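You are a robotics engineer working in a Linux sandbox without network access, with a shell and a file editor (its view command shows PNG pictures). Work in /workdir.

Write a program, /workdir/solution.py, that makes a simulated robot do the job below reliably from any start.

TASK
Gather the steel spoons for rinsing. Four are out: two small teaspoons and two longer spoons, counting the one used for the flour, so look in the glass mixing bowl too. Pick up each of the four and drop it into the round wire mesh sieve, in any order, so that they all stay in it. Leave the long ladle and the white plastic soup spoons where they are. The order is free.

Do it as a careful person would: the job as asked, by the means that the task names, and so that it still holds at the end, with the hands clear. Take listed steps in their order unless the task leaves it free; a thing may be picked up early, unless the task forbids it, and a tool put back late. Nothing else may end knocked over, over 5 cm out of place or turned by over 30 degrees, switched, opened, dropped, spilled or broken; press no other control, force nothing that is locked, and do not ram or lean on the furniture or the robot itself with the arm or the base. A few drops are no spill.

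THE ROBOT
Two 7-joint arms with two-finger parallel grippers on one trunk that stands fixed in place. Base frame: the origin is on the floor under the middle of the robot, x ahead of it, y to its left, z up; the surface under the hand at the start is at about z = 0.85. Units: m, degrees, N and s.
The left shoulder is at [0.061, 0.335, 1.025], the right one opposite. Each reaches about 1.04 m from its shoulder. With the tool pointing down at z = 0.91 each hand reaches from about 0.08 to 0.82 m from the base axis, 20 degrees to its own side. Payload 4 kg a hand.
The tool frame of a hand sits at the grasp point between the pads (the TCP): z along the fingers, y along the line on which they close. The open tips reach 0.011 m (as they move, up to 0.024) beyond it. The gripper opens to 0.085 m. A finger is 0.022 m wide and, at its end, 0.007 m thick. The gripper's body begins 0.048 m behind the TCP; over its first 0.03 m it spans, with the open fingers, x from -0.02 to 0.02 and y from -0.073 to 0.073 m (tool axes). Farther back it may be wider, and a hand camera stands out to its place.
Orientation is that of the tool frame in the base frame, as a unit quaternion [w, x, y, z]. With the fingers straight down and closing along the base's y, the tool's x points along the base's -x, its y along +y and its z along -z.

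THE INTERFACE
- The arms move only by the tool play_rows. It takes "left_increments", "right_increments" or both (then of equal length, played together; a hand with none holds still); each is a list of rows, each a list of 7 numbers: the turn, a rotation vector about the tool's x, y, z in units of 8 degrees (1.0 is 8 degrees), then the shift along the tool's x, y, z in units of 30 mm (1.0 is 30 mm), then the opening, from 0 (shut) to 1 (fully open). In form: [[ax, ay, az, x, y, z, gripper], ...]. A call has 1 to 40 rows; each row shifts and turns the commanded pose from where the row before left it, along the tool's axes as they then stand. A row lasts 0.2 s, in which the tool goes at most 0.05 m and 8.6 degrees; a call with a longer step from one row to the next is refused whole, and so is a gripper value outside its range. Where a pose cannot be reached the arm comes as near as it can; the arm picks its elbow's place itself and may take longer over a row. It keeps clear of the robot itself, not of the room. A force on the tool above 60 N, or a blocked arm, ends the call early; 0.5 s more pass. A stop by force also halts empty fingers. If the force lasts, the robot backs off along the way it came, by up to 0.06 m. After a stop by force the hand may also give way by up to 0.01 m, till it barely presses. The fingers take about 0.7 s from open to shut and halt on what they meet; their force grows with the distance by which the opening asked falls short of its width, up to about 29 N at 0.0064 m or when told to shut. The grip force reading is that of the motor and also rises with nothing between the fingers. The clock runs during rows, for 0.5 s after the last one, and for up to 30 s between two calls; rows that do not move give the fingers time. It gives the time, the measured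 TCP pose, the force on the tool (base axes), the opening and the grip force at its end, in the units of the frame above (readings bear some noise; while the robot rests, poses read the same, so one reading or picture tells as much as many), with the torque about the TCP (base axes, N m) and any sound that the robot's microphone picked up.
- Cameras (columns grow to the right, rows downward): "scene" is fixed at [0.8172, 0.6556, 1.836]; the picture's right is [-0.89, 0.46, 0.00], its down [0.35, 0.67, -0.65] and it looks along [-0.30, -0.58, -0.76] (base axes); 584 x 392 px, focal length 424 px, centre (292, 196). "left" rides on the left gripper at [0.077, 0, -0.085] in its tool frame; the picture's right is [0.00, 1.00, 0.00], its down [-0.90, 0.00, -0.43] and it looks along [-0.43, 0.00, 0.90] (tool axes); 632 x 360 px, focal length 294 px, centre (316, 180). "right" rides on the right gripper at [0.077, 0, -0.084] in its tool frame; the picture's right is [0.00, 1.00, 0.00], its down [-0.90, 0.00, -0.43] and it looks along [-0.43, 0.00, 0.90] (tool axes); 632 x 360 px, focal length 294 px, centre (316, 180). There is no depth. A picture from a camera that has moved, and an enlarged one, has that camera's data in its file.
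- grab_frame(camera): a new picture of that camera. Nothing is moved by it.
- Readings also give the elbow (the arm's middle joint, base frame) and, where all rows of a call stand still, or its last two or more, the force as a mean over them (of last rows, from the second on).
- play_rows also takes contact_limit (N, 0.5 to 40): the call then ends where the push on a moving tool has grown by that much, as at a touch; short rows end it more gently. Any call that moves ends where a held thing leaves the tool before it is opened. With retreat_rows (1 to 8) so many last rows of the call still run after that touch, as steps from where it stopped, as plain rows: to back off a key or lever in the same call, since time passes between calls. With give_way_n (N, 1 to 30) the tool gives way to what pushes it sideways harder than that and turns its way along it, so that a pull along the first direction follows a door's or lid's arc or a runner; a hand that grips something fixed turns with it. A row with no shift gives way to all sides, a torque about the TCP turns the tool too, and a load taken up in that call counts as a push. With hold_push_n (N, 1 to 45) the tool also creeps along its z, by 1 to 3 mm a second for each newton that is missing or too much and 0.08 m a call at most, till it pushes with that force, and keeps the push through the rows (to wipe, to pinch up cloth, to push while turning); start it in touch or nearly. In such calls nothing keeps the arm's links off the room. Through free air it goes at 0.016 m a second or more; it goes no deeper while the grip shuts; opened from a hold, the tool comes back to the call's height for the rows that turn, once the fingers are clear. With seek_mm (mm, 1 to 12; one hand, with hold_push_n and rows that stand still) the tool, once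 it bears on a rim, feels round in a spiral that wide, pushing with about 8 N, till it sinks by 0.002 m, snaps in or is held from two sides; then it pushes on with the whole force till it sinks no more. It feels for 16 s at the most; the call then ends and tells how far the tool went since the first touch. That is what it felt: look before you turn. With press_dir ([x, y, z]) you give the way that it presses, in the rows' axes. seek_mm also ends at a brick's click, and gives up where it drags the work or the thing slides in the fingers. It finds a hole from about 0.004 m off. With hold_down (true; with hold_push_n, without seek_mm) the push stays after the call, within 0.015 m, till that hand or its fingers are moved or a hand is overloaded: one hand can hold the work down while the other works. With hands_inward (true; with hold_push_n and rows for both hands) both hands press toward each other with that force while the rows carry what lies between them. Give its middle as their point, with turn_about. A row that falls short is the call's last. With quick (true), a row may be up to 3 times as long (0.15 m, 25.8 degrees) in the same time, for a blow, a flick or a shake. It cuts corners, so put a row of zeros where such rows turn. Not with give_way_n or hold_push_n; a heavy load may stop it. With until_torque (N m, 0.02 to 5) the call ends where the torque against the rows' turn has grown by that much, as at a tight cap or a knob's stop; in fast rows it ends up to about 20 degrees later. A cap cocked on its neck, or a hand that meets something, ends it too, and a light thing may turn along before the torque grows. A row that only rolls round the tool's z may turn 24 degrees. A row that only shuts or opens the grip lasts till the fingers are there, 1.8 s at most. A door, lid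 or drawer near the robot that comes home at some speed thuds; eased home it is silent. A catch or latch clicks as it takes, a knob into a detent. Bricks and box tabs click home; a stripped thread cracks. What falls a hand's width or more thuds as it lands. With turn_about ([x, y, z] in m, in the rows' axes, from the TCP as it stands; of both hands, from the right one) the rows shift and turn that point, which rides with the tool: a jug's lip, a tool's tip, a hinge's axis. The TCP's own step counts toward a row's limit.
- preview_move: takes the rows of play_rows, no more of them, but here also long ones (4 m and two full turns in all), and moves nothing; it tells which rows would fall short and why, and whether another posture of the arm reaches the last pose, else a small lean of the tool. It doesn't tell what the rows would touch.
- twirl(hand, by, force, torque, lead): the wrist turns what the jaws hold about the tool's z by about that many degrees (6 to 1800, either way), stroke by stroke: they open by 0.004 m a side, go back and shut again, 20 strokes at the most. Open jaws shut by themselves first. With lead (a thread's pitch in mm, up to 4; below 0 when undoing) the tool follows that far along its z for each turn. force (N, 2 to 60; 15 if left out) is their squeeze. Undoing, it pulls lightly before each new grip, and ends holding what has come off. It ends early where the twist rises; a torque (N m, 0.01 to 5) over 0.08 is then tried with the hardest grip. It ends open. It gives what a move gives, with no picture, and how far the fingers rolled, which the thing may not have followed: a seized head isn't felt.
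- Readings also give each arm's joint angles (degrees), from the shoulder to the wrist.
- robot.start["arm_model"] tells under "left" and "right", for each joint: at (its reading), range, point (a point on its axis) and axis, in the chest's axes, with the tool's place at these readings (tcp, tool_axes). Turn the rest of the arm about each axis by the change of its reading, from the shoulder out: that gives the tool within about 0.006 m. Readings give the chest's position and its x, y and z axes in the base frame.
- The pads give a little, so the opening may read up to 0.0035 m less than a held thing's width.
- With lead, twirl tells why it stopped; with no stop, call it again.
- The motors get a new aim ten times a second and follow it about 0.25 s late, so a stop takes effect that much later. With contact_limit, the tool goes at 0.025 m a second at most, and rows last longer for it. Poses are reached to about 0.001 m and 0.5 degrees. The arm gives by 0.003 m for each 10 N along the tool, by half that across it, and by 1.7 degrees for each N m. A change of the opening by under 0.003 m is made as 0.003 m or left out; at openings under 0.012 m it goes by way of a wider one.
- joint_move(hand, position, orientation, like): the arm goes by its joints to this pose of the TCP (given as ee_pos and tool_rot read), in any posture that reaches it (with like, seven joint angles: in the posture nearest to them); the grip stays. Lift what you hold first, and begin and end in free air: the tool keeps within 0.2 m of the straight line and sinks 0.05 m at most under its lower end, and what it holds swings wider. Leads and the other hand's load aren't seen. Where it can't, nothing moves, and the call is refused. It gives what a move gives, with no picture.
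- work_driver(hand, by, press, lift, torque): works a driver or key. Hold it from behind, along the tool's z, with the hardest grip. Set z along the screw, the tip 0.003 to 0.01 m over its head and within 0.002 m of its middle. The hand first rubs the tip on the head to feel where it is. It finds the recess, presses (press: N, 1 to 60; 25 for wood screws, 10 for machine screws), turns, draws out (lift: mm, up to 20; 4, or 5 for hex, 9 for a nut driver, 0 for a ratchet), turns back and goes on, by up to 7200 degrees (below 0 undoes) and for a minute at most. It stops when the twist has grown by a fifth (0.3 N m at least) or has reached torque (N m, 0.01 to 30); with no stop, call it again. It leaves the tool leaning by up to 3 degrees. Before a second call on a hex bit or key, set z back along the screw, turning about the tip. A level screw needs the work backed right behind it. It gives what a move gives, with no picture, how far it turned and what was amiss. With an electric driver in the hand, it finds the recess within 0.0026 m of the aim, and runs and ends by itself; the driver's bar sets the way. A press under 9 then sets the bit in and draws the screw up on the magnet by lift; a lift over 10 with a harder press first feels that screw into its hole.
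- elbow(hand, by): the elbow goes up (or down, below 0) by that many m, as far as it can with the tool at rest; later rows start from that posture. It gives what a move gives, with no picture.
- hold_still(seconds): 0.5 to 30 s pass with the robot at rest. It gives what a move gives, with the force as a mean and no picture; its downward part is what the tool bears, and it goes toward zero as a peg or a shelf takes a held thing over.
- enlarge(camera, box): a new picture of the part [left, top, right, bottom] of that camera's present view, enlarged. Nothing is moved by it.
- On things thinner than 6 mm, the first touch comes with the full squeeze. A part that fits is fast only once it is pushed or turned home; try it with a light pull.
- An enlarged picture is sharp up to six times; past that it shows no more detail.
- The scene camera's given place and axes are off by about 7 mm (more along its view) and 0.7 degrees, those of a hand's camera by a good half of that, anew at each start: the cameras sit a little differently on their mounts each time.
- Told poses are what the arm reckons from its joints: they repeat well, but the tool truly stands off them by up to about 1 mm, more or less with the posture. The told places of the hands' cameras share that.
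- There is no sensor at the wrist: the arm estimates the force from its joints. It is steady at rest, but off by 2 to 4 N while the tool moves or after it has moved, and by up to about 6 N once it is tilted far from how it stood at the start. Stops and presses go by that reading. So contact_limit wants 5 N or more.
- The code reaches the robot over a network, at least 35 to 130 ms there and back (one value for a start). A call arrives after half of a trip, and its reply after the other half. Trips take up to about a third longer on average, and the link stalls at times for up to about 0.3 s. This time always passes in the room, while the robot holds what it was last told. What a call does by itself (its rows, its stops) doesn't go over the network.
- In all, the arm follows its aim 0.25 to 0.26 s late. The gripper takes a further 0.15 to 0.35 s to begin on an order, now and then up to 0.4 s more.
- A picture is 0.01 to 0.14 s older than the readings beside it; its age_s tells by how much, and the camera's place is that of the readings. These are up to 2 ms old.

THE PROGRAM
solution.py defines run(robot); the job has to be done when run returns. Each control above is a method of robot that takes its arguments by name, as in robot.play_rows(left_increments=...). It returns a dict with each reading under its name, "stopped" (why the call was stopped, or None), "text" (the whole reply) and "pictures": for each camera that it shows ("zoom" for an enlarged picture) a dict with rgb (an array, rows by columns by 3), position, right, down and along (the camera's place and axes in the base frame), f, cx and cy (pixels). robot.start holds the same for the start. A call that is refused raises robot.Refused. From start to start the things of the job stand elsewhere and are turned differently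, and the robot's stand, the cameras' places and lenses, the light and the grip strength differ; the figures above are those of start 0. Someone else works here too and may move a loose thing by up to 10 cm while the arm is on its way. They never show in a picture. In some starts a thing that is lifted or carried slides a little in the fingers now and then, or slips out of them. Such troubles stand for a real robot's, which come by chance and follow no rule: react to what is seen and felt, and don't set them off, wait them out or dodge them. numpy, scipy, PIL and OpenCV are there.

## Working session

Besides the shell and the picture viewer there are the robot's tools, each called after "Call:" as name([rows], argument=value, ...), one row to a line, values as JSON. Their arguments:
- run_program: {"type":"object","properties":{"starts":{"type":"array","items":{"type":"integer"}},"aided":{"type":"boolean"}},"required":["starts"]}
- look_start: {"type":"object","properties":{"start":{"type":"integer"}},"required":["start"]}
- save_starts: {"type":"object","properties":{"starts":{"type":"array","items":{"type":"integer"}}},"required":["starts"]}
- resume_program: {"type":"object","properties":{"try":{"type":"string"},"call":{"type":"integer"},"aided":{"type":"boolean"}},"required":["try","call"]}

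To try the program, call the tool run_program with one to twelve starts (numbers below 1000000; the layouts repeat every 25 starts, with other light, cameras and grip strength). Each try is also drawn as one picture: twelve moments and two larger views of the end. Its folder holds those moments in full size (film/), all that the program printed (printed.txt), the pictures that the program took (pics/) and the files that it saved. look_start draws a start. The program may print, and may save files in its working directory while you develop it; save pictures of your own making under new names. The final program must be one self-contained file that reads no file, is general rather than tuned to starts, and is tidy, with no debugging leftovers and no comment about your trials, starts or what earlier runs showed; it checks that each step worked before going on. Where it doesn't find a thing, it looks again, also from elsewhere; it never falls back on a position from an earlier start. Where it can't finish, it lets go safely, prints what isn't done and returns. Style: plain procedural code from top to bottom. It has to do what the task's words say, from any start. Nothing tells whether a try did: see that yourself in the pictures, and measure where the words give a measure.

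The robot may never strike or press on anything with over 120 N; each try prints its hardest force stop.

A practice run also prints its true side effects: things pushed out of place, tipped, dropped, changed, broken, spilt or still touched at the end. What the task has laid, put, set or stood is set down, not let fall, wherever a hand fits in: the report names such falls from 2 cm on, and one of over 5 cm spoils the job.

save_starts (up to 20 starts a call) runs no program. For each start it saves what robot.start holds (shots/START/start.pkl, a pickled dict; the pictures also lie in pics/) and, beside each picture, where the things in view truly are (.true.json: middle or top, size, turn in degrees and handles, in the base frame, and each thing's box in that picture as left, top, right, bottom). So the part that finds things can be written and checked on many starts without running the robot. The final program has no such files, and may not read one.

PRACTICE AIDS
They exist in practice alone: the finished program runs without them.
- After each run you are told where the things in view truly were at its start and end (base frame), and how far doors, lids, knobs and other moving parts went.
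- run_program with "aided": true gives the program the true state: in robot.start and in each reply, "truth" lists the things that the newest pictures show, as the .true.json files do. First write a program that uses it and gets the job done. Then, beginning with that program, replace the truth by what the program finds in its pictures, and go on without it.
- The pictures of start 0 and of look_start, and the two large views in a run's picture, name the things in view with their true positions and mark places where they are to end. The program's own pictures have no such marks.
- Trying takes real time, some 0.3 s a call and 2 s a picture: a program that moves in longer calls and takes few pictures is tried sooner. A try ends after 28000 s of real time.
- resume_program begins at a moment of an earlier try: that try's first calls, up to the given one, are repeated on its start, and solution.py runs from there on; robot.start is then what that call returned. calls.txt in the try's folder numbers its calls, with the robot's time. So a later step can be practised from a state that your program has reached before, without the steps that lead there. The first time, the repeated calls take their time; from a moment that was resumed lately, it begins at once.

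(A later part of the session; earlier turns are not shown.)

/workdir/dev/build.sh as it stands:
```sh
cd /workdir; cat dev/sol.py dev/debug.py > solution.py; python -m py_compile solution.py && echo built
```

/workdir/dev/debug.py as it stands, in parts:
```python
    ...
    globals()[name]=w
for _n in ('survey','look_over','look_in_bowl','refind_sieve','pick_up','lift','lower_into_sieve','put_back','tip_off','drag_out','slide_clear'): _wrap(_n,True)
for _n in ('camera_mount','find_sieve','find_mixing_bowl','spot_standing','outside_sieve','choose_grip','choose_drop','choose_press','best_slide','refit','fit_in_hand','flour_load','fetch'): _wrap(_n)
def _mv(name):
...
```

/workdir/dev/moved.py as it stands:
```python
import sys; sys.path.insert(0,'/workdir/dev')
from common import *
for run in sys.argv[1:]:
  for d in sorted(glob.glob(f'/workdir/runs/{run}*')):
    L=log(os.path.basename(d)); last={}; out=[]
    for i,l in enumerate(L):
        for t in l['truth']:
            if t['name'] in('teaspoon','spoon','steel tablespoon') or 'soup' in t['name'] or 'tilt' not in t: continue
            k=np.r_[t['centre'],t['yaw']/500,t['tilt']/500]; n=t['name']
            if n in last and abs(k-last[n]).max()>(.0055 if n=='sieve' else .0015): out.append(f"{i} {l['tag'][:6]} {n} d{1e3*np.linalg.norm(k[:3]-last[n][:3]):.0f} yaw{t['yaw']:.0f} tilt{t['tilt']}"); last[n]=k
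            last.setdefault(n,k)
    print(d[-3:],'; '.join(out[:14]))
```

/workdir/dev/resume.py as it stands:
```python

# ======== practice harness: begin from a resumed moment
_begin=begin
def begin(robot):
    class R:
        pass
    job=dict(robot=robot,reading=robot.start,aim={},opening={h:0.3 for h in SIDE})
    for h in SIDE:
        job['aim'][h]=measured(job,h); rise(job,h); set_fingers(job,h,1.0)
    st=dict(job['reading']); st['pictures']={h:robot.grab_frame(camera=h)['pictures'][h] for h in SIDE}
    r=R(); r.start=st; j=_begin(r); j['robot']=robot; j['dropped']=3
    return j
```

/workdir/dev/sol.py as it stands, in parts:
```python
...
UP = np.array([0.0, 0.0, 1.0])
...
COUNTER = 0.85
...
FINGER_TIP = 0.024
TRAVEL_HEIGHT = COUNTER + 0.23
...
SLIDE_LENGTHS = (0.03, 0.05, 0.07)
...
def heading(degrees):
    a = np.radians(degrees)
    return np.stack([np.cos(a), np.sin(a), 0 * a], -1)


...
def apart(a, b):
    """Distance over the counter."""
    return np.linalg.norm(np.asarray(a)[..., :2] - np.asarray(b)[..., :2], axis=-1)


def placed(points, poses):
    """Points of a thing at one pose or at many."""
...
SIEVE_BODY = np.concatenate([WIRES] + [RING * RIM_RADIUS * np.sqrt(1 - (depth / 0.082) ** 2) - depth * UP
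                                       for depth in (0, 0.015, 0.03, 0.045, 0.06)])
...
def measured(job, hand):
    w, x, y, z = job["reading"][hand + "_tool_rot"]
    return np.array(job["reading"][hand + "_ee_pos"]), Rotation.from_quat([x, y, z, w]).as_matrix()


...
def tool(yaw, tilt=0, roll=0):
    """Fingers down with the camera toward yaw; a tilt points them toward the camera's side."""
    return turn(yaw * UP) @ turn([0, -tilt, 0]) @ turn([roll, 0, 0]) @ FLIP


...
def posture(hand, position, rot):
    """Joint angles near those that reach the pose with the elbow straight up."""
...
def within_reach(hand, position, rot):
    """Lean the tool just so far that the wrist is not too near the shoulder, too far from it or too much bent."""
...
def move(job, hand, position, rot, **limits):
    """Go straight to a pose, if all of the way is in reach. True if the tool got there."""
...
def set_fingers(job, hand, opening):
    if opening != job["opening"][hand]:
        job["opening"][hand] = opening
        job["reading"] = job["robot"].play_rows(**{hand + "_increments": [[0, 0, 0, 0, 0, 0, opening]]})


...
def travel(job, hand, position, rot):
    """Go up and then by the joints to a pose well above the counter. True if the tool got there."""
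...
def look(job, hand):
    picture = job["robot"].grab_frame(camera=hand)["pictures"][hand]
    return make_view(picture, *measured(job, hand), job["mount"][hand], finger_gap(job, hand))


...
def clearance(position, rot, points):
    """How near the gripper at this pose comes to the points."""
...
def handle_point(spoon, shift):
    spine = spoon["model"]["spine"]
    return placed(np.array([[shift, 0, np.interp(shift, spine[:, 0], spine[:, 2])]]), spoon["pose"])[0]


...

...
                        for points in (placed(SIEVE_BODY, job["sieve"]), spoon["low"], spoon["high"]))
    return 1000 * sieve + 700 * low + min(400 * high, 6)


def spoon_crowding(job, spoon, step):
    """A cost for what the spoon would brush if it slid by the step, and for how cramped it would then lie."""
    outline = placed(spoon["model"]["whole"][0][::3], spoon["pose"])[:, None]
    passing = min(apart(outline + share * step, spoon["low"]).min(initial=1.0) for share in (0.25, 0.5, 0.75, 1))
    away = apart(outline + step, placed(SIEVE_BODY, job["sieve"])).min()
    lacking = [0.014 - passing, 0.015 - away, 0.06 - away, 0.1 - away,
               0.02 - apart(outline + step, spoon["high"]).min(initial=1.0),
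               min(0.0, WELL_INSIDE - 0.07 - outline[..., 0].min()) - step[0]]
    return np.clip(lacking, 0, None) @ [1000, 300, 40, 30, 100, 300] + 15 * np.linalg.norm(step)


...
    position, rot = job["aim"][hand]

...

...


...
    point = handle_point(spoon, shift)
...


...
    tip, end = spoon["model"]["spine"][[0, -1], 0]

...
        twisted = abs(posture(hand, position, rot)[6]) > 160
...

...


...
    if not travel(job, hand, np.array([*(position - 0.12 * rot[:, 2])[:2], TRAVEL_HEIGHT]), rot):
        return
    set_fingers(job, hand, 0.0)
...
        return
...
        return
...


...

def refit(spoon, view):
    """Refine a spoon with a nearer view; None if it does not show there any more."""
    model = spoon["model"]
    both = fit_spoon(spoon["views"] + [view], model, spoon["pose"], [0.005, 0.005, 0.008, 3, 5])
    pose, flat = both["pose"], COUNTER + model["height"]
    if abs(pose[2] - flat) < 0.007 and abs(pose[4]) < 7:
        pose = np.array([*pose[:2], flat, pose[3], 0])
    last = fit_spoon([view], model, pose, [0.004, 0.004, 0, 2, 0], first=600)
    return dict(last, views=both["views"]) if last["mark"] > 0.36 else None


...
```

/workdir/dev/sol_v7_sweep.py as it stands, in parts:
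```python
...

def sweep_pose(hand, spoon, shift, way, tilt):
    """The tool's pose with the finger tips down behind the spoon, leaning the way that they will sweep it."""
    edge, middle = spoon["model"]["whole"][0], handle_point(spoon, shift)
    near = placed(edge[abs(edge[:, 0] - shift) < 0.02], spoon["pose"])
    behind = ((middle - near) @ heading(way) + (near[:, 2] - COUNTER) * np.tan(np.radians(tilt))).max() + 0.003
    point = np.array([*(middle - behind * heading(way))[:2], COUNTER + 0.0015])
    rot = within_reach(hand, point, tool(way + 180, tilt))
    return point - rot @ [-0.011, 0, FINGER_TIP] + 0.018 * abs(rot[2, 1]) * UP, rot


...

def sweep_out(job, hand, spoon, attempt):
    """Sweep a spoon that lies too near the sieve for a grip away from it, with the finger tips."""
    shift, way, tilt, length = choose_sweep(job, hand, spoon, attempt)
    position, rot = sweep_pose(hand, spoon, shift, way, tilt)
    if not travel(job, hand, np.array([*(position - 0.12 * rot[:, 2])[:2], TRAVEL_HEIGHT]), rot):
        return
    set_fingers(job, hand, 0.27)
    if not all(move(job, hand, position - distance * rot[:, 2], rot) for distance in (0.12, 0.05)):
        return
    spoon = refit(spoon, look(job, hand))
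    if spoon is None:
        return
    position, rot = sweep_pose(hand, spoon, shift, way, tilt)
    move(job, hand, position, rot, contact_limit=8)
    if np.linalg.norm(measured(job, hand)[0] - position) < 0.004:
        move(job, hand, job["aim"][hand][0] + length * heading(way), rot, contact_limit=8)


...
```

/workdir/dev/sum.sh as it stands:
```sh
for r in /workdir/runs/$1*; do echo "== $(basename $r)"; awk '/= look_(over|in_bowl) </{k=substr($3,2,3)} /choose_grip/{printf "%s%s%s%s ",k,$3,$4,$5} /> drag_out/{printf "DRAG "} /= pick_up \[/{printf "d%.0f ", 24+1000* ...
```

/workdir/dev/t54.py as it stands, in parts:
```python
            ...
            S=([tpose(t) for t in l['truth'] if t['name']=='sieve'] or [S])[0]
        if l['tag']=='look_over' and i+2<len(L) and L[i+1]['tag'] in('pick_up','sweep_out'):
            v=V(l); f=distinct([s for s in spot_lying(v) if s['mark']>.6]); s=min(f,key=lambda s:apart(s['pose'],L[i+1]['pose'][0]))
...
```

Call:
resume_program(try="028_start165", call=294, aided=true)

```text
start 165: the program ran to its end; ended at 649 s after 80 calls; force stops 0; side effects: none; picture: runs/029_start165/film.png
truly, at the start (base frame, m): teaspoon middle [0.258, 0.222, 0.857], turned 110.0 degrees; sieve middle [0.34, -0.174, 0.896], turned 73.0 degrees; teaspoon middle [0.451, 0.116, 0.857], turned 75.0 degrees; spoon middle [0.344, 0.556, 0.859], turned 124.0 degrees; steel tablespoon middle [0.818, -0.167, 0.905], turned -152.0 degrees; ladle middle [0.55, -0.1, 0.894], turned -86.0 degrees; spice box lid middle [0.595, 0.31, 0.857], turned -90.0 degrees; chopped green chilli bowl middle [0.645, 0.005, 0.868], turned -90.0 degrees; chopped coriander bowl middle [0.655, -0.09, 0.868], turned -90.0 degrees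; kitchen scale tare button middle [0.532, 0.5, 0.869], slid to -0.0 (shut 0.0, open 0.002); chopped onion bowl middle [0.65, 0.1, 0.868], turned -90.0 degrees
truly, at the end (base frame, m): teaspoon middle [0.332, -0.242, 0.9], turned 126.0 degrees; sieve middle [0.339, -0.167, 0.889], turned 69.0 degrees; teaspoon middle [0.374, -0.023, 0.857], turned -118.0 degrees; spoon middle [0.364, -0.185, 0.903], turned -175.0 degrees; steel tablespoon middle [0.38, -0.198, 0.903], turned -8.0 degrees; ladle middle [0.55, -0.1, 0.894], turned -86.0 degrees; big burner knob middle [0.506, -0.64, 0.906], turned to 0.0 degrees (shut 0.0, open 170.0); chopped green chilli bowl middle [0.645, 0.005, 0.868], turned -90.0 degrees; chopped coriander bowl middle [0.655, -0.09, 0.868], turned -90.0 degrees; chopped onion bowl middle [0.65, 0.1, 0.868], turned -90.0 degrees; small burner knob middle [0.506, -0.97, 0.906], turned to 0.0 degrees (shut 0.0, open 170.0)
truly, parts that move: kitchen scale tare button slides from 0 (shut) to 2 (open) mm: -0 at the start, -0 to -0 on the way, -0 at the end; pot cupboard drawer slides from 0 (shut) to 575 (open) mm: 0 at the start, 0 to 0 on the way, 0 at the end; top brown cabinet drawer slides from 0 (shut) to 575 (open) mm: 0 at the start, 0 to 0 on the way, 0 at the end; second brown cabinet drawer slides from 0 (shut) to 575 (open) mm: 0 at the start, 0 to 0 on the way, 0 at the end; big burner knob turns from 0 (shut) to 170 (open) degrees: 0 at the start, 0 to 0 on the way, 0 at the end; small burner knob turns from 0 (shut) to 170 (open) degrees: 0 at the start, 0 to 0 on the way, 0 at the end
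, -0.242, 0.9], 127.0, 55), ('sie', [0.339, -0.167, 0.889], 70.0, 15), ('tea', [0.358, -0.051, 0.858], -116.0, 2)]
drag [-0.0328  0.014  -0.004 ] None [3.1, -1.3, 8.2]
[('tea', [0.333, -0.242, 0.9], 127.0, 55), ('sie', [0.339, -0.167, 0.889], 70.0, 15), ('tea', [0.327, -0.038, 0.858], -116.0, 2)]
[('tea', [0.333, -0.242, 0.9], 127.0, 55), ('sie', [0.339, -0.167, 0.889], 70.0, 15), ('tea', [0.326, -0.037, 0.857], -117.0, 0)]
[ 3.29867649e-01 -2.94815162e-02  8.59285714e-01  6.46634300e+01
  0.00000000e+00]
down [ 0.0008 -0.0007  0.0015] stopped in row 1 (left hand): the force on the tool changed by as much as was asked; the commanded pose now lies on the row's line, as far along as the tool got [0.5, -0.2, 1.4]
[('sie', [0.339, -0.167, 0.889], 70.0, 15), ('tea', [0.327, -0.037, 0.857], -117.0, 4)]
drag [0.0171 0.0355 0.0007] None [-0.3, -1.0, 3.1]
[('sie', [0.339, -0.167, 0.889], 70.0, 15), ('tea', [0.341, -0.007, 0.857], -117.0, 5)]
[('tea', [0.333, -0.242, 0.9], 127.0, 55), ('sie', [0.339, -0.167, 0.889], 70.0, 15), ('tea', [0.34, -0.006, 0.857], -117.0, 18)]
[3.42893497e-01 2.04697672e-03 8.59285714e-01 6.29439465e+01
 0.00000000e+00]
down [0.0002 0.0001 0.0014] stopped in row 1 (left hand): the force on the tool changed by as much as was asked; the commanded pose now lies on the row's line, as far along as the tool got [-0.3, -0.8, 3.4]
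[('tea', [0.333, -0.242, 0.9], 127.0, 55), ('sie', [0.339, -0.167, 0.889], 70.0, 15), ('tea', [0.341, -0.007, 0.857], -117.0, 1)]
drag [ 0.0364 -0.0171  0.0011] None [-1.1, 0.8, 5.1]
[('tea', [0.332, -0.242, 0.9], 127.0, 55), ('sie', [0.339, -0.167, 0.889], 69.0, 15), ('tea', [0.376, -0.024, 0.857], -119.0, 1)]
[('tea', [0.332, -0.242, 0.9], 126.0, 55), ('sie', [0.339, -0.167, 0.889], 69.0, 15), ('tea', [0.376, -0.024, 0.857], -118.0, 1)]
[ 3.79119178e-01 -1.66943805e-02  8.59285714e-01  6.24982483e+01
  0.00000000e+00]
down [ 0.0002 -0.0004  0.0008] stopped in row 1 (left hand): the force on the tool changed by as much as was asked; the commanded pose now lies on the row's line, as far along as the tool got [-1.4, 0.3, 3.7]
[('sie', [0.34, -0.167, 0.889], 69.0, 16), ('tea', [0.376, -0.024, 0.857], -118.0, 0)]
drag [-0.032   0.0144 -0.0064] None [-0.5, -0.9, 2.8]
[('tea', [0.332, -0.242, 0.9], 126.0, 55), ('sie', [0.339, -0.167, 0.889], 69.0, 15), ('tea', [0.374, -0.023, 0.857], -118.0, 18)]
[('tea', [0.332, -0.242, 0.9], 126.0, 55), ('sie', [0.339, -0.167, 0.889], 69.0, 15), ('tea', [0.374, -0.023, 0.857], -118.0, 18)]
```

```bash
cd /workdir/dev; cp sol.py sol_v7_sweep.py; python3 - <<'EOF'
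s=open('sol.py').read()
old=s[s.index('def hand_crowding'):s.index('def spoon_crowding')]
new='''def hand_crowding(job, spoon, positions, rot):
    """A cost for what is in the gripper's way at these places."""
    sieve, low, high = (max(0.0, 0.008 - min(clearance(position, rot, points) for position in positions))
                        for points in (placed(SIEVE_BODY, job["sieve"]), spoon["low"], spoon["high"]))
    return 1000 * sieve + 700 * low + min(400 * high, 6)


'''
s=s.replace(old,new)
old=s[s.index('def sweep_pose'):s.index('def refit')]
new='''def best_slide(job, hand, spoon):
    """The step along the counter that takes the tool and the spoon at its tip to where there is most room."""
    position, rot = job["aim"][hand]

    def cost(step):
        way = position + np.outer(np.linspace(0.2, 1, 5), step)
        return spoon_crowding(job, spoon, step) + hand_crowding(job, spoon, way, rot)

    return min((length * heading(way) for length in SLIDE_LENGTHS for way in range(0, 360, 15)), key=cost)


def press_pose(hand, spoon, shift, yaw, tilt):
    """The tool's pose with the shut finger tips resting on the spoon: flat, or on their edge if it leans."""
    point = handle_point(spoon, shift)
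    rot = within_reach(hand, point, tool(spoon["pose"][3] + yaw, tilt))
    return point - rot @ [-0.011 if tilt else -0.005, 0, FINGER_TIP], rot


def choose_press(job, hand, spoon, attempt):
    """Where to press on a spoon, and how to turn and lean. A leaning tool would slide off the narrow neck."""
    tip, end = spoon["model"]["spine"][[0, -1], 0]

    def cost(press):
        shift, _, tilt = press
        position, rot = press_pose(hand, spoon, *press)
        on_neck = tilt > 0 and 0.22 < (shift - tip) / (end - tip) < 0.7
        twisted = abs(posture(hand, position, rot)[6]) > 160
        return (hand_crowding(job, spoon, [position], rot) + tilt / 15 + 5 * on_neck + 5 * twisted
                + abs(shift - (0.5 * end, tip + 0.02, 0.0)[attempt]) / 0.05)

    shifts = np.linspace(tip + 0.012, end - 0.006, 9)
    return min(itertools.product(shifts, range(0, 360, 30), (0, 15, 30, 45)), key=cost)


def drag_out(job, hand, spoon, attempt):
    """Press lightly on a spoon that lies too near the sieve for a grip, and drag it away from there."""
    press = choose_press(job, hand, spoon, attempt)
    position, rot = press_pose(hand, spoon, *press)
    if not travel(job, hand, np.array([*(position - 0.12 * rot[:, 2])[:2], TRAVEL_HEIGHT]), rot):
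        return
    set_fingers(job, hand, 0.0)
    if not all(move(job, hand, position - distance * rot[:, 2], rot) for distance in (0.12, 0.06)):
        return
    seen = refit(spoon, look(job, hand))
    if seen is None:
        return
    position, rot = press_pose(hand, seen, *press)
    if move(job, hand, position - 0.015 * rot[:, 2], rot, contact_limit=8):
        move(job, hand, position - 0.008 * UP, rot, contact_limit=6)
        if job["reading"]["stopped"] and abs(measured(job, hand)[0][2] - position[2]) < 0.009:
            move(job, hand, job["aim"][hand][0] + best_slide(job, hand, spoon), rot, hold_push_n=6)


def slide_clear(job, hand, spoon, cramped, strayed):
    """Draw the gripped spoon along the counter if the hand is cramped, or if it has strayed under something."""
    position, rot = job["aim"][hand]
    outline = placed(spoon["model"]["whole"][0], spoon["pose"])[:, None]
    under_sieve = apart(outline, placed(SIEVE_BODY, job["sieve"])).min() < 0.008
    under_other = strayed and apart(outline, spoon["high"]).min(initial=1.0) < 0.016
    if (cramped or under_sieve or under_other) and position[2] < COUNTER + 0.035:
        move(job, hand, position + best_slide(job, hand, spoon) + 0.003 * UP, rot, contact_limit=8)


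'''
s=s.replace(old,new)
s=s.replace("        sweep_out(job, hand, spoon, attempt)","        drag_out(job, hand, spoon, attempt)")
open('sol.py','w').write(s)
d=open('debug.py').read().replace("'sweep_out'","'drag_out'").replace("'choose_sweep'","'choose_press','best_slide'")
open('debug.py','w').write(d)
t=open('sum.sh').read().replace("sweep_out/{printf \"SWEEP \"}","drag_out/{printf \"DRAG \"}").replace('/> slide_clear/{getline; if($2=="move")','/> slide_clear/{getline; if($2=="best_slide") getline; if($2=="move")')
open('sum.sh','w').write(t)
EOF
grep -n "sweep" sol.py; cd ..; cat dev/sol.py dev/debug.py dev/resume.py > solution.py; python -m py_compile solution.py; grep -l "sweep_out" runs/*/trace.txt | xargs -n1 dirname | xargs -n1 basename | tr '\n' ' '; for r in 028_start202 025_start158 013_start75 013_start83 013_start80; do echo $r; awk '/ t [0-9.]+/{for(i=1;i<NF;i++) if($i=="t") t=$(i+1)} /> sweep_out/{print "  sweep after t",t}' runs/$r/trace.txt; done
```

```text
649:    hand, side = hand_for(pose), (-1) ** (job["sweep"] + attempt)
1012:        slide_clear(job, hand, spoon, shallow, strayed=attempt + job["sweep"] > 0)
1034:               handles=[], dropped=0, sweep=0)
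1056:    for job["sweep"], shift in enumerate(SURVEY_SHIFTS):
019_start75 021_start75 022_start83 025_start158 026_start158 028_start165 028_start202 028_start202
  sweep after t 193.2
  sweep after t 400.4
025_start158
  sweep after t 414.2
013_start75
013_start83
013_start80
```

Call:
resume_program(try="028_start165", call=294, aided=true)

```text
start 165: the program ran to its end; ended at 1419 s after 424 calls; force stops 0; side effects: none; picture: runs/030_start165/film.png
truly, at the start (base frame, m): teaspoon middle [0.258, 0.222, 0.857], turned 110.0 degrees; sieve middle [0.34, -0.174, 0.896], turned 73.0 degrees; teaspoon middle [0.451, 0.116, 0.857], turned 75.0 degrees; spoon middle [0.344, 0.556, 0.859], turned 124.0 degrees; steel tablespoon middle [0.818, -0.167, 0.905], turned -152.0 degrees; ladle middle [0.55, -0.1, 0.894], turned -86.0 degrees; spice box lid middle [0.595, 0.31, 0.857], turned -90.0 degrees; chopped green chilli bowl middle [0.645, 0.005, 0.868], turned -90.0 degrees; chopped coriander bowl middle [0.655, -0.09, 0.868], turned -90.0 degrees; kitchen scale tare button middle [0.532, 0.5, 0.869], slid to -0.0 (shut 0.0, open 0.002); chopped onion bowl middle [0.65, 0.1, 0.868], turned -90.0 degrees
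truly, at the end (base frame, m): sieve middle [0.338, -0.167, 0.889], turned 71.0 degrees; teaspoon middle [0.359, -0.052, 0.857], turned -116.0 degrees; steel tablespoon middle [0.38, -0.196, 0.903], turned -5.0 degrees; measuring jug middle [0.665, -0.315, 0.922], turned -125.0 degrees; glass mixing bowl middle [0.852, -0.131, 0.89], turned -90.0 degrees; ladle middle [0.55, -0.1, 0.894], turned -86.0 degrees; chopped coriander bowl middle [0.655, -0.09, 0.868], turned -90.0 degrees; skimmer middle [0.881, -0.52, 1.237], turned -175.0 degrees; chopped green chilli bowl middle [0.645, 0.005, 0.868], turned -90.0 degrees; steel kadai pan middle [0.695, -0.64, 1.036], turned -65.0 degrees; used soup spoon middle [0.879, 0.033, 0.869], turned 24.0 degrees; turner middle [0.88, -0.62, 1.246], turned 180.0 degrees; big burner pan support middle [0.695, -0.64, 0.964], turned -90.0 degrees; chopped onion bowl middle [0.65, 0.1, 0.868], turned -90.0 degrees
truly, parts that move: kitchen scale tare button slides from 0 (shut) to 2 (open) mm: -0 at the start, -0 to -0 on the way, -0 at the end; big burner knob turns from 0 (shut) to 170 (open) degrees: 0 at the start, 0 to 0 on the way, 0 at the end; small burner knob turns from 0 (shut) to 170 (open) degrees: 0 at the start, 0 to 0 on the way, 0 at the end; pot cupboard drawer slides from 0 (shut) to 575 (open) mm: 0 at the start, 0 to 0 on the way, 0 at the end
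Not done: a steel spoon may still be outside the sieve.
```

```bash
cd /workdir; cut -c1-200 runs/030_start165/trace.txt | sed 's/ste\[.*//; s/spo\[.*//' | grep -vE "set_fingers 1.000|look [0-9]+ *$" | sed -n '/> look_over/,$p' | head -60
```

```text
> look_over
    r travel [0.2500 -0.7500 1.1500] -60 w 0.0853 t 617.0  
    l travel [0.3366 -0.0089 1.0800] 66 w 0.0853 t 624.3  
    look 10 tea[0.333, -0.242, 0.9]128/55 sie[0.338, -0.167, 0.889]71/15 tea[0.359, -0.052, 0.857]-116/13 
  = follow [0.3246 -0.2201 0.9332 72.4 -18.0] 0.88 
  = outside_sieve (<teaspoon [0.3626 -0.0446 0.8593 64.7 0.0] 0.79>)
  = look_over <teaspoon [0.3626 -0.0446 0.8593 64.7 0.0] 0.79>
  = choose_grip (-0.010, 0, 0)
> drag_out
  = choose_press (0.056, 30, 15)
    l travel [0.3887 -0.0205 1.0800] 95 w 0.0853 t 629.5  
    l set_fingers 0.000  w 0.0 t 631.4  
    l move [0.3887 -0.0205 0.9939] 95 w 0.0 t 632.7  
    l move [0.3874 -0.0050 0.9360] 95 w 0.0 t 634.0  
    look 11 tea[0.333, -0.242, 0.9]128/55 sie[0.338, -0.167, 0.889]71/15 tea[0.359, -0.052, 0.857]-116/13 
  = refit None
  = drag_out None
    l move [0.3883 -0.0153 0.9746] 95 w 0.0 t 635.5  
    l move [0.3883 -0.0153 1.0800] 95 w 0.0 t 636.9  
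  = fetch False
> look_over
    l travel [0.4096 -0.0414 1.0800] 66 w 0.0 t 639.1  
    look 12 tea[0.333, -0.242, 0.9]128/55 sie[0.338, -0.167, 0.889]71/15 tea[0.359, -0.052, 0.857]-116/13 
  = follow [0.3243 -0.2185 0.9332 71.7 -18.0] 0.69 
  = outside_sieve (<teaspoon [0.3625 -0.0440 0.8593 65.8 0.0] 0.84>)
  = look_over <teaspoon [0.3625 -0.0440 0.8593 65.8 0.0] 0.84>
  = choose_grip (-0.010, -5, 0)
> drag_out
  = choose_press (0.056, 30, 15)
    l travel [0.3882 -0.0194 1.0800] 96 w 0.0849 t 647.1  
    l set_fingers 0.000  w 0.0 t 648.9  
    l move [0.3882 -0.0194 0.9939] 96 w 0.0 t 650.3  
    l move [0.3866 -0.0040 0.9360] 96 w 0.0 t 651.5  
    look 13 tea[0.333, -0.242, 0.9]128/55 sie[0.338, -0.167, 0.889]71/15 tea[0.359, -0.052, 0.857]-116/13 
  = refit None
  = drag_out None
    l move [0.3877 -0.0143 0.9746] 96 w 0.0 t 652.9  
    l move [0.3877 -0.0143 1.0800] 96 w 0.0 t 654.3  
  = fetch False
> look_over
    l travel [0.3366 -0.0089 1.0800] 66 w 0.0 t 656.2  
    look 14 tea[0.333, -0.242, 0.9]128/55 sie[0.338, -0.167, 0.889]71/15 tea[0.359, -0.052, 0.857]-116/13 
  = follow [0.3254 -0.2198 0.9332 72.5 -18.0] 0.92 
  = outside_sieve (<teaspoon [0.3630 -0.0435 0.8593 65.0 0.0] 0.77>)
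  = look_over <teaspoon [0.3630 -0.0435 0.8593 65.0 0.0] 0.77>
  = choose_grip (0.010, 10, 0)
> drag_out
  = choose_press (0.056, 30, 15)
    l travel [0.3890 -0.0193 1.0800] 95 w 0.0849 t 663.3  
    l set_fingers 0.000  w 0.0 t 665.1  
    l move [0.3890 -0.0193 0.9939] 95 w 0.0 t 666.5  
    l move [0.3877 -0.0038 0.9360] 95 w 0.0 t 667.7  
    look 15 tea[0.333, -0.242, 0.9]128/55 sie[0.338, -0.167, 0.889]71/15 tea[0.359, -0.052, 0.857]-116/13 
  = refit None
  = drag_out None
    l move [0.3886 -0.0141 0.9746] 95 w 0.0 t 669.1  
    l move [0.3886 -0.0141 1.0800] 95 w 0.0 t 670.5  
  = fetch False
> look_in_bowl
    l travel [0.2500 0.7500 1.1500] 60 w 0.0 t 678.9  
```

```bash
cd /workdir/dev; python3 - <<'EOF'
s=open('sol.py').read()
old=s[s.index('    set_fingers(job, hand, 0.0)\n    if not all(move'):s.index('def slide_clear')]
new='''    set_fingers(job, hand, 0.0)
    if not move(job, hand, position - 0.12 * rot[:, 2], rot):
        return
    position, rot = press_pose(hand, refit(spoon, look(job, hand)) or spoon, *press)
    if move(job, hand, position - 0.015 * rot[:, 2], rot, contact_limit=8):
        move(job, hand, position - 0.008 * UP, rot, contact_limit=6)
        if job["reading"]["stopped"] and abs(measured(job, hand)[0][2] - position[2]) < 0.009:
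            move(job, hand, job["aim"][hand][0] + best_slide(job, hand, spoon), rot, hold_push_n=6)


'''
s=s.replace(old,new)
s=s.replace('job["sweep"]','job["round"]').replace('sweep=0)','round=0)')
open('sol.py','w').write(s)
EOF
cat >> resume.py <<'EOF'
SURVEY_SHIFTS=SURVEY_SHIFTS[:3]
EOF
cd ..; cat dev/sol.py dev/debug.py dev/resume.py > solution.py; python -m py_compile solution.py
cat > dev/tr.sh <<'EOF'
# short trace of a run from its first look_over on
cut -c1-${3:-175} /workdir/runs/$1/trace.txt | sed 's/ste\[.*//; s/spo\[.*//; s/stopped in row.*asked.*/TOUCH/' | grep -vE "set_fingers|look [0-9]+ *$|  [lr] (travel|move) .* t [0-9.]+ *$|= (follow|outside|find_|survey|fit_in|slide_clear|drag_out|choose_drop|spot_st|lift|lower)|^> (look_|pick|lift|lower|slide)" | sed -n '/look [0-9]/,$p' | head -${2:-40}
EOF
for r in 019_start75 021_start75 022_start83 025_start158 026_start158 028_start202; do echo $r; awk '/ t [0-9.]+/{for(i=1;i<NF;i++) if($i=="t") t=$(i+1)} /> sweep_out/{print t}' runs/$r/trace.txt | while read t; do awk -v t=$t '$2+0>t && /grab_frame/{print "  ",$0; exit}' runs/$r/calls.txt; done; done
```

```text
019_start75
   347 611.7 s grab_frame
021_start75
   347 608.4 s grab_frame
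022_start83
   473 530.8 s grab_frame
025_start158
   260 414.3 s grab_frame
026_start158
   116 256.9 s grab_frame
   138 294.7 s grab_frame
028_start202
   124 193.3 s grab_frame
   264 400.5 s grab_frame
```

Call:
resume_program(try="028_start165", call=294, aided=true)

```text
start 165: the program ran to its end; ended at 822 s after 127 calls; force stops 0; side effects: none; picture: runs/031_start165/film.png
truly, at the start (base frame, m): teaspoon middle [0.258, 0.222, 0.857], turned 110.0 degrees; sieve middle [0.34, -0.174, 0.896], turned 73.0 degrees; teaspoon middle [0.451, 0.116, 0.857], turned 75.0 degrees; spoon middle [0.344, 0.556, 0.859], turned 124.0 degrees; steel tablespoon middle [0.818, -0.167, 0.905], turned -152.0 degrees; ladle middle [0.55, -0.1, 0.894], turned -86.0 degrees; spice box lid middle [0.595, 0.31, 0.857], turned -90.0 degrees; chopped green chilli bowl middle [0.645, 0.005, 0.868], turned -90.0 degrees; chopped coriander bowl middle [0.655, -0.09, 0.868], turned -90.0 degrees; kitchen scale tare button middle [0.532, 0.5, 0.869], slid to -0.0 (shut 0.0, open 0.002); chopped onion bowl middle [0.65, 0.1, 0.868], turned -90.0 degrees
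truly, at the end (base frame, m): teaspoon middle [0.333, -0.242, 0.9], turned 128.0 degrees; sieve middle [0.338, -0.167, 0.889], turned 71.0 degrees; teaspoon middle [0.328, -0.225, 0.895], turned 145.0 degrees; spoon middle [0.364, -0.184, 0.903], turned -174.0 degrees; steel tablespoon middle [0.38, -0.196, 0.903], turned -5.0 degrees; measuring jug middle [0.665, -0.315, 0.922], turned -125.0 degrees; glass mixing bowl middle [0.852, -0.131, 0.89], turned -90.0 degrees; ladle middle [0.55, -0.1, 0.894], turned -86.0 degrees; chopped coriander bowl middle [0.655, -0.09, 0.868], turned -90.0 degrees; skimmer middle [0.881, -0.52, 1.237], turned -175.0 degrees; chopped green chilli bowl middle [0.645, 0.005, 0.868], turned -90.0 degrees; used soup spoon middle [0.879, 0.033, 0.869], turned 24.0 degrees; steel kadai pan middle [0.695, -0.64, 1.036], turned -65.0 degrees; turner middle [0.88, -0.62, 1.246], turned 180.0 degrees; big burner pan support middle [0.695, -0.64, 0.964], turned -90.0 degrees; chopped onion bowl middle [0.65, 0.1, 0.868], turned -90.0 degrees
truly, parts that move: kitchen scale tare button slides from 0 (shut) to 2 (open) mm: -0 at the start, -0 to -0 on the way, -0 at the end; big burner knob turns from 0 (shut) to 170 (open) degrees: 0 at the start, 0 to 0 on the way, 0 at the end; small burner knob turns from 0 (shut) to 170 (open) degrees: 0 at the start, 0 to 0 on the way, 0 at the end; pot cupboard drawer slides from 0 (shut) to 575 (open) mm: 0 at the start, 0 to 0 on the way, 0 at the end; top brown cabinet drawer slides from 0 (shut) to 575 (open) mm: 0 at the start, 0 to 0 on the way, 0 at the end
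All four spoons were dropped into the sieve, and none is left outside it.
```

```bash
cd /workdir; sh dev/tr.sh 031_start165 45
```

```text
    look 10 tea[0.333, -0.242, 0.9]128/55 sie[0.338, -0.167, 0.889]71/15 tea[0.359, -0.052, 0.857]-116/13 
  = look_over <teaspoon [0.3632 -0.0433 0.8593 64.9 0.0] 0.76>
  = choose_grip (0.000, 0, 0)
> drag_out
  = choose_press (0.056, 30, 15)
    look 11 tea[0.333, -0.242, 0.9]128/55 sie[0.338, -0.167, 0.889]71/15 tea[0.359, -0.052, 0.857]-116/13 
  = refit <teaspoon [0.3636 -0.0446 0.8593 66.3 0.0] 0.53>
    l move [0.3856 0.0110 0.8700] 96 w 0.0 t 638.1  FAIL at [0.3859 0.0100 0.8790] TOUCH
  = best_slide [0.0000 0.0700 0.0000]
  = fetch False
    look 12 tea[0.333, -0.242, 0.9]128/55 sie[0.338, -0.167, 0.889]71/15 tea[0.365, -0.01, 0.857]-111/13 
  = look_over <teaspoon [0.3676 -0.0025 0.8593 70.6 0.0] 0.80>
  = choose_grip (0.020, -25, -5)
> drag_out
  = choose_press (-0.051, 90, 0)
    look 13 tea[0.333, -0.242, 0.9]128/55 sie[0.338, -0.167, 0.889]71/15 tea[0.365, -0.01, 0.857]-111/13 
  = refit <teaspoon [0.3688 -0.0037 0.8593 71.6 0.0] 0.77>
    l move [0.3480 -0.0503 0.8750] 162 w 0.0 t 676.0  FAIL at [0.3490 -0.0510 0.8826] TOUCH
  = best_slide [0.0000 0.0700 0.0000]
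  = fetch False
    look 14 tea[0.333, -0.242, 0.9]128/55 sie[0.338, -0.167, 0.889]71/15 tea[0.364, 0.06, 0.857]-112/3 
  = look_over <teaspoon [0.3661 0.0689 0.8593 69.2 0.0] 0.86>
  = choose_grip (0.010, 0, 0)
    look 15 tea[0.333, -0.242, 0.9]128/55 sie[0.338, -0.167, 0.889]71/15 tea[0.364, 0.06, 0.857]-112/3 
  = refit <teaspoon [0.3661 0.0674 0.8593 68.4 0.0] 0.92>
    look 16 tea[0.333, -0.242, 0.9]128/55 sie[0.338, -0.167, 0.889]71/15 tea[0.364, 0.06, 0.857]-112/3 
  = refit <teaspoon [0.3670 0.0673 0.8593 68.6 0.0] 0.91>
  = pick_up [-0.0100 0.0000 -0.0162 0.0 0.0]
    look 17 tea[0.333, -0.242, 0.9]128/55 sie[0.338, -0.167, 0.889]71/15 tea[0.364, 0.06, 0.913]-111/3 
    look 18 tea[0.333, -0.242, 0.9]128/55 sie[0.338, -0.167, 0.889]71/15 tea[0.364, 0.061, 1.011]-111/3 
    look 19 tea[0.333, -0.242, 0.9]128/55 sie[0.338, -0.167, 0.889]71/15 tea[0.319, -0.211, 1.055]116/35 
    look 20 tea[0.333, -0.242, 0.9]128/55 sie[0.338, -0.167, 0.889]71/15 tea[0.329, -0.235, 1.005]116/35 
    look 21 tea[0.333, -0.242, 0.9]128/55 sie[0.338, -0.167, 0.889]71/15 tea[0.333, -0.245, 0.94]116/35 
  = fetch True
    look 22 tea[0.333, -0.242, 0.9]128/55 sie[0.338, -0.167, 0.889]71/15 tea[0.328, -0.225, 0.895]145/30 
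    look 23 tea[0.333, -0.242, 0.9]128/55 sie[0.338, -0.167, 0.889]71/15 tea[0.328, -0.225, 0.895]145/30 
  = look_in_bowl None
> survey
    look 34 tea[0.333, -0.242, 0.9]128/55 sie[0.338, -0.167, 0.889]71/15 tea[0.328, -0.225, 0.895]145/30 
    look 35 tea[0.333, -0.242, 0.9]128/55 sie[0.338, -0.167, 0.889]71/15 tea[0.328, -0.225, 0.895]145/30 
  = look_in_bowl None
```

Call:
resume_program(try="019_start75", call=341, aided=true)

```text
start 75: the program ran to its end; ended at 1063 s after 228 calls; force stops 0; side effects: none; picture: runs/032_start75/film.png
truly, at the start (base frame, m): teaspoon middle [0.297, 0.18, 0.857], turned -178.0 degrees; sieve middle [0.34, -0.139, 0.896], turned 105.0 degrees; teaspoon middle [0.58, 0.11, 0.857], turned 0.0 degrees; spoon middle [0.416, 0.386, 0.859], turned -74.0 degrees; steel tablespoon middle [0.818, -0.217, 0.905], turned -152.0 degrees; ladle middle [0.55, -0.15, 0.894], turned -86.0 degrees; chopped green chilli bowl middle [0.645, -0.045, 0.868], turned -90.0 degrees; chopped coriander bowl middle [0.655, -0.14, 0.868], turned -90.0 degrees; chopped onion bowl middle [0.65, 0.05, 0.868], turned -90.0 degrees; measuring jug middle [0.665, -0.365, 0.922], turned -125.0 degrees; spice box lid middle [0.595, 0.26, 0.857], turned -90.0 degrees
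truly, at the end (base frame, m): teaspoon middle [0.373, -0.215, 0.892], turned 122.0 degrees; sieve middle [0.341, -0.139, 0.896], turned 105.0 degrees; teaspoon middle [0.367, -0.179, 0.891], turned -171.0 degrees; spoon middle [0.391, -0.201, 0.909], turned 170.0 degrees; steel tablespoon middle [0.449, -0.269, 0.86], turned -152.0 degrees; measuring jug middle [0.665, -0.365, 0.922], turned -125.0 degrees; glass mixing bowl middle [0.852, -0.181, 0.89], turned -90.0 degrees; ladle middle [0.555, -0.149, 0.894], turned -87.0 degrees; chopped coriander bowl middle [0.658, -0.141, 0.868], turned -95.0 degrees; chopped green chilli bowl middle [0.645, -0.045, 0.868], turned -90.0 degrees; used soup spoon middle [0.879, -0.017, 0.869], turned 24.0 degrees; steel kadai pan middle [0.695, -0.69, 1.036], turned -65.0 degrees; small steel plate middle [0.852, 0.024, 0.86], turned -90.0 degrees; chopped onion bowl middle [0.65, 0.05, 0.868], turned -90.0 degrees; soup spoon middle [0.835, 0.05, 0.869], turned 104.0 degrees; big burner pan support middle [0.695, -0.69, 0.964], turned -90.0 degrees
truly, parts that move: kitchen scale tare button slides from 0 (shut) to 2 (open) mm: -0 at the start, -0 to -0 on the way, -0 at the end; big burner knob turns from 0 (shut) to 170 (open) degrees: 0 at the start, 0 to 0 on the way, 0 at the end; pot cupboard drawer slides from 0 (shut) to 575 (open) mm: 0 at the start, 0 to 0 on the way, 0 at the end
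Not done: a steel spoon may still be outside the sieve.
```

Call:
resume_program(try="022_start83", call=467, aided=true)

```text
start 83: the program ran to its end; ended at 816 s after 157 calls; force stops 0; side effects: none; picture: runs/033_start83/film.png
truly, at the start (base frame, m): teaspoon middle [0.34, 0.17, 0.857], turned 0.0 degrees; sieve middle [0.33, -0.05, 0.896], turned -90.0 degrees; teaspoon middle [0.53, 0.11, 0.857], turned 0.0 degrees; spoon middle [0.224, 0.394, 0.859], turned 62.0 degrees; steel tablespoon middle [0.768, -0.217, 0.905], turned -152.0 degrees; ladle middle [0.5, -0.15, 0.894], turned -86.0 degrees; chopped coriander bowl middle [0.605, -0.14, 0.868], turned -90.0 degrees; chopped green chilli bowl middle [0.595, -0.045, 0.868], turned -90.0 degrees; spice box lid middle [0.545, 0.26, 0.857], turned -90.0 degrees; chopped onion bowl middle [0.6, 0.05, 0.868], turned -90.0 degrees; kitchen scale tare button middle [0.482, 0.45, 0.869], slid to -0.0 (shut 0.0, open 0.002); measuring jug middle [0.615, -0.365, 0.922], turned -125.0 degrees; kitchen scale middle [0.565, 0.51, 0.859], turned -87.0 degrees; glass mixing bowl middle [0.802, -0.181, 0.89], turned -90.0 degrees; cumin seed cup middle [0.703, 0.274, 0.868], turned -90.0 degrees; top brown cabinet drawer middle [0.472, 0.35, 0.728], slid to 0.0 (shut 0.0, open 0.575)
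truly, at the end (base frame, m): teaspoon middle [0.359, 0.029, 0.9], turned 147.0 degrees; sieve middle [0.33, -0.05, 0.896], turned -90.0 degrees; teaspoon middle [0.356, -0.01, 0.895], turned -178.0 degrees; spoon middle [0.371, 0.043, 0.922], turned -141.0 degrees; steel tablespoon middle [0.288, 0.008, 0.903], turned -160.0 degrees; measuring jug middle [0.615, -0.365, 0.922], turned -125.0 degrees; ladle middle [0.5, -0.15, 0.894], turned -86.0 degrees; glass mixing bowl middle [0.802, -0.181, 0.89], turned -90.0 degrees; chopped coriander bowl middle [0.605, -0.14, 0.868], turned -90.0 degrees; skimmer middle [0.831, -0.57, 1.237], turned -175.0 degrees; chopped green chilli bowl middle [0.595, -0.045, 0.868], turned -90.0 degrees; used soup spoon middle [0.829, -0.017, 0.869], turned 24.0 degrees; steel kadai pan middle [0.645, -0.69, 1.036], turned -65.0 degrees; chopped onion bowl middle [0.6, 0.05, 0.868], turned -90.0 degrees; turner middle [0.83, -0.67, 1.246], turned 180.0 degrees; small steel plate middle [0.802, 0.024, 0.86], turned -90.0 degrees
truly, parts that move: kitchen scale tare button slides from 0 (shut) to 2 (open) mm: -0 at the start, -0 to -0 on the way, -0 at the end; top brown cabinet drawer slides from 0 (shut) to 575 (open) mm: 0 at the start, 0 to 0 on the way, 0 at the end; small burner knob turns from 0 (shut) to 170 (open) degrees: 0 at the start, 0 to 0 on the way, 0 at the end; big burner knob turns from 0 (shut) to 170 (open) degrees: 0 at the start, 0 to 0 on the way, 0 at the end
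All four spoons were dropped into the sieve, and none is left outside it.
```

Call:
resume_program(try="025_start158", call=254, aided=true)

```text
start 158: the program ran to its end; ended at 1022 s after 334 calls; force stops 0; side effects: none; picture: runs/034_start158/film.png
truly, at the start (base frame, m): teaspoon middle [0.34, 0.17, 0.857], turned 0.0 degrees; sieve middle [0.33, -0.05, 0.896], turned -90.0 degrees; teaspoon middle [0.53, 0.11, 0.857], turned 0.0 degrees; spoon middle [0.224, 0.394, 0.859], turned 62.0 degrees; steel tablespoon middle [0.768, -0.217, 0.905], turned -152.0 degrees; ladle middle [0.5, -0.15, 0.894], turned -86.0 degrees; chopped green chilli bowl middle [0.595, -0.045, 0.868], turned -90.0 degrees; chopped coriander bowl middle [0.605, -0.14, 0.868], turned -90.0 degrees; spice box lid middle [0.545, 0.26, 0.857], turned -90.0 degrees; chopped onion bowl middle [0.6, 0.05, 0.868], turned -90.0 degrees
truly, at the end (base frame, m): teaspoon middle [0.348, 0.013, 0.901], turned -136.0 degrees; sieve middle [0.343, -0.062, 0.889], turned -78.0 degrees; teaspoon middle [0.424, -0.029, 0.858], turned 81.0 degrees; spoon middle [0.364, -0.046, 0.902], turned 151.0 degrees; steel tablespoon middle [0.394, -0.023, 0.907], turned 9.0 degrees; measuring jug middle [0.615, -0.365, 0.922], turned -125.0 degrees; glass mixing bowl middle [0.802, -0.181, 0.89], turned -90.0 degrees; ladle middle [0.5, -0.15, 0.894], turned -86.0 degrees; chopped coriander bowl middle [0.605, -0.14, 0.868], turned -90.0 degrees; skimmer middle [0.831, -0.57, 1.237], turned -175.0 degrees; chopped green chilli bowl middle [0.595, -0.045, 0.868], turned -90.0 degrees; used soup spoon middle [0.829, -0.017, 0.869], turned 24.0 degrees; steel kadai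 pan middle [0.645, -0.69, 1.036], turned -65.0 degrees; turner middle [0.83, -0.67, 1.246], turned 180.0 degrees; big burner pan support middle [0.645, -0.69, 0.964], turned -90.0 degrees; small steel plate middle [0.802, 0.024, 0.86], turned -90.0 degrees
truly, parts that move: big burner knob turns from 0 (shut) to 170 (open) degrees: 0 at the start, 0 to 0 on the way, 0 at the end; small burner knob turns from 0 (shut) to 170 (open) degrees: 0 at the start, 0 to 0 on the way, 0 at the end; kitchen scale tare button slides from 0 (shut) to 2 (open) mm: -0 at the start, -0 to -0 on the way, -0 at the end
Not done: a steel spoon may still be outside the sieve.
```

Call:
resume_program(try="028_start202", call=258, aided=true)

```text
start 202: the program ran to its end; ended at 601 s after 95 calls; force stops 0; side effects: none; picture: runs/035_start202/film.png
truly, at the start (base frame, m): teaspoon middle [0.44, 0.17, 0.857], turned 0.0 degrees; sieve middle [0.43, -0.05, 0.896], turned -90.0 degrees; teaspoon middle [0.63, 0.11, 0.857], turned 0.0 degrees; spoon middle [0.433, 0.358, 0.859], turned -140.0 degrees; steel tablespoon middle [0.868, -0.217, 0.905], turned -152.0 degrees; spice box lid middle [0.645, 0.26, 0.857], turned -90.0 degrees; ladle middle [0.6, -0.15, 0.894], turned -86.0 degrees; kitchen scale tare button middle [0.582, 0.45, 0.869], slid to -0.0 (shut 0.0, open 0.002); chopped green chilli bowl middle [0.695, -0.045, 0.868], turned -90.0 degrees; chopped onion bowl middle [0.7, 0.05, 0.868], turned -90.0 degrees
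truly, at the end (base frame, m): teaspoon middle [0.438, 0.005, 0.888], turned 175.0 degrees; sieve middle [0.428, -0.05, 0.896], turned -90.0 degrees; teaspoon middle [0.458, -0.023, 0.9], turned 175.0 degrees; spoon middle [0.456, 0.037, 0.911], turned -159.0 degrees; steel tablespoon middle [0.391, -0.007, 0.907], turned -155.0 degrees; measuring jug middle [0.715, -0.365, 0.922], turned -125.0 degrees; ladle middle [0.6, -0.15, 0.894], turned -86.0 degrees; glass mixing bowl middle [0.902, -0.181, 0.89], turned -90.0 degrees; chopped coriander bowl middle [0.705, -0.14, 0.868], turned -90.0 degrees; skimmer middle [0.931, -0.57, 1.237], turned -175.0 degrees; chopped green chilli bowl middle [0.695, -0.045, 0.868], turned -90.0 degrees; used soup spoon middle [0.929, -0.017, 0.869], turned 24.0 degrees; steel kadai pan middle [0.745, -0.69, 1.036], turned -65.0 degrees; chopped onion bowl middle [0.7, 0.05, 0.868], turned -90.0 degrees; small steel plate middle [0.902, 0.024, 0.86], turned -90.0 degrees; soup spoon middle [0.885, 0.05, 0.869], turned 104.0 degrees
truly, parts that move: kitchen scale tare button slides from 0 (shut) to 2 (open) mm: -0 at the start, -0 to -0 on the way, -0 at the end; big burner knob turns from 0 (shut) to 170 (open) degrees: 0 at the start, 0 to 0 on the way, 0 at the end; top brown cabinet drawer slides from 0 (shut) to 575 (open) mm: 0 at the start, 0 to 0 on the way, 0 at the end; second brown cabinet drawer slides from 0 (shut) to 575 (open) mm: 0 at the start, 0 to 0 on the way, 0 at the end
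All four spoons were dropped into the sieve, and none is left outside it.
```

```bash
cd /workdir; for k in 032 033 034 035; do sh dev/sum.sh $k | grep -v "as much as was asked" | cut -c1-400; python3 dev/moved.py $k | grep -v tumbler; done
```

```text
== 032_start75
| survey flo(-0.020,25,-20) DRAG no; flo(-0.020,25,-20) DRAG no; flo(-0.020,25,-20) DRAG no; | survey flo(-0.020,25,-20) DRAG no; flo(-0.020,25,-20) DRAG no; flo(-0.020,25,-20) DRAG no; | survey flo(-0.020,25,-20) DRAG no; flo(-0.020,25,-20) DRAG no; flo(-0.020,25,-20) DRAG no; 
    r move [0.3895 -0.3657 0.8871] 119 w 0.0 t 997.6  FAIL at [0.3866 -0.3619 0.8781] None [-33, 34, -15, 105, -13, 66, 146] [1.3, 0.7, 1.2]
t75 
== 033_start83
| survey tea(0.010,-25,-20) DRAG no; tea(-0.010,5,-15) DRAG no; tea(0.000,0,-15) d3 ok; lon(0.000,0,0) d10 ok; | survey 
t83 30 look_i sieve d2 yaw-90 tilt0
== 034_start158
| survey refind tea(0.020,-25,-20) DRAG no; tea(0.020,-25,-20) DRAG no; refind tea(0.020,-25,-20) DRAG no; flo(0.000,15,0) d3 ok; lon(0.000,0,0) d10 ok; | survey refind tea(0.020,-25,-20) DRAG no; refind tea(0.020,-25,-20) DRAG no; refind tea(0.020,-20,-20) DRAG no; | survey refind tea(0.020,-20,-20) DRAG no; tea(0.020,-20,-20) DRAG no; refind tea(0.020,-25,-15) DRAG no; 
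    l move [0.4971 0.0996 0.9201] -159 w 0.0 t 535.1  FAIL at [0.4942 0.0988 0.9149] None [9, 50, -16, 64, -8, 90, 138] [0.3, -0.1, -1.0]
    l move [0.4887 0.0868 0.9199] -129 w 0.0 t 749.0  FAIL at [0.4870 0.0855 0.9154] None [3, 42, -18, 81, -17, 71, 119] [0.1, -0.6, -0.6]
    l move [0.4770 0.0690 0.8856] -129 w 0.0 t 784.6  FAIL at [0.4749 0.0664 0.8784] None [5, 44, -18, 85, -18, 65, 119] [0.2, -0.6, 0.3]
    l move [0.4799 0.0844 0.8865] -130 w 0.0 t 821.4  FAIL at [0.4785 0.0819 0.8822] None [-6, 53, -27, 79, -19, 74, 124] [0.2, -0.5, -1.5]
    l move [0.4797 0.0866 0.8860] -128 w 0.0 t 969.3  FAIL at [0.4764 0.0835 0.8820] None [-8, 52, -28, 81, -20, 72, 123] [-0.3, -0.8, -0.6]
158 
== 035_start202
| survey tea(0.010,-25,0) d-0 SLIDE ok; | survey 
202 
```

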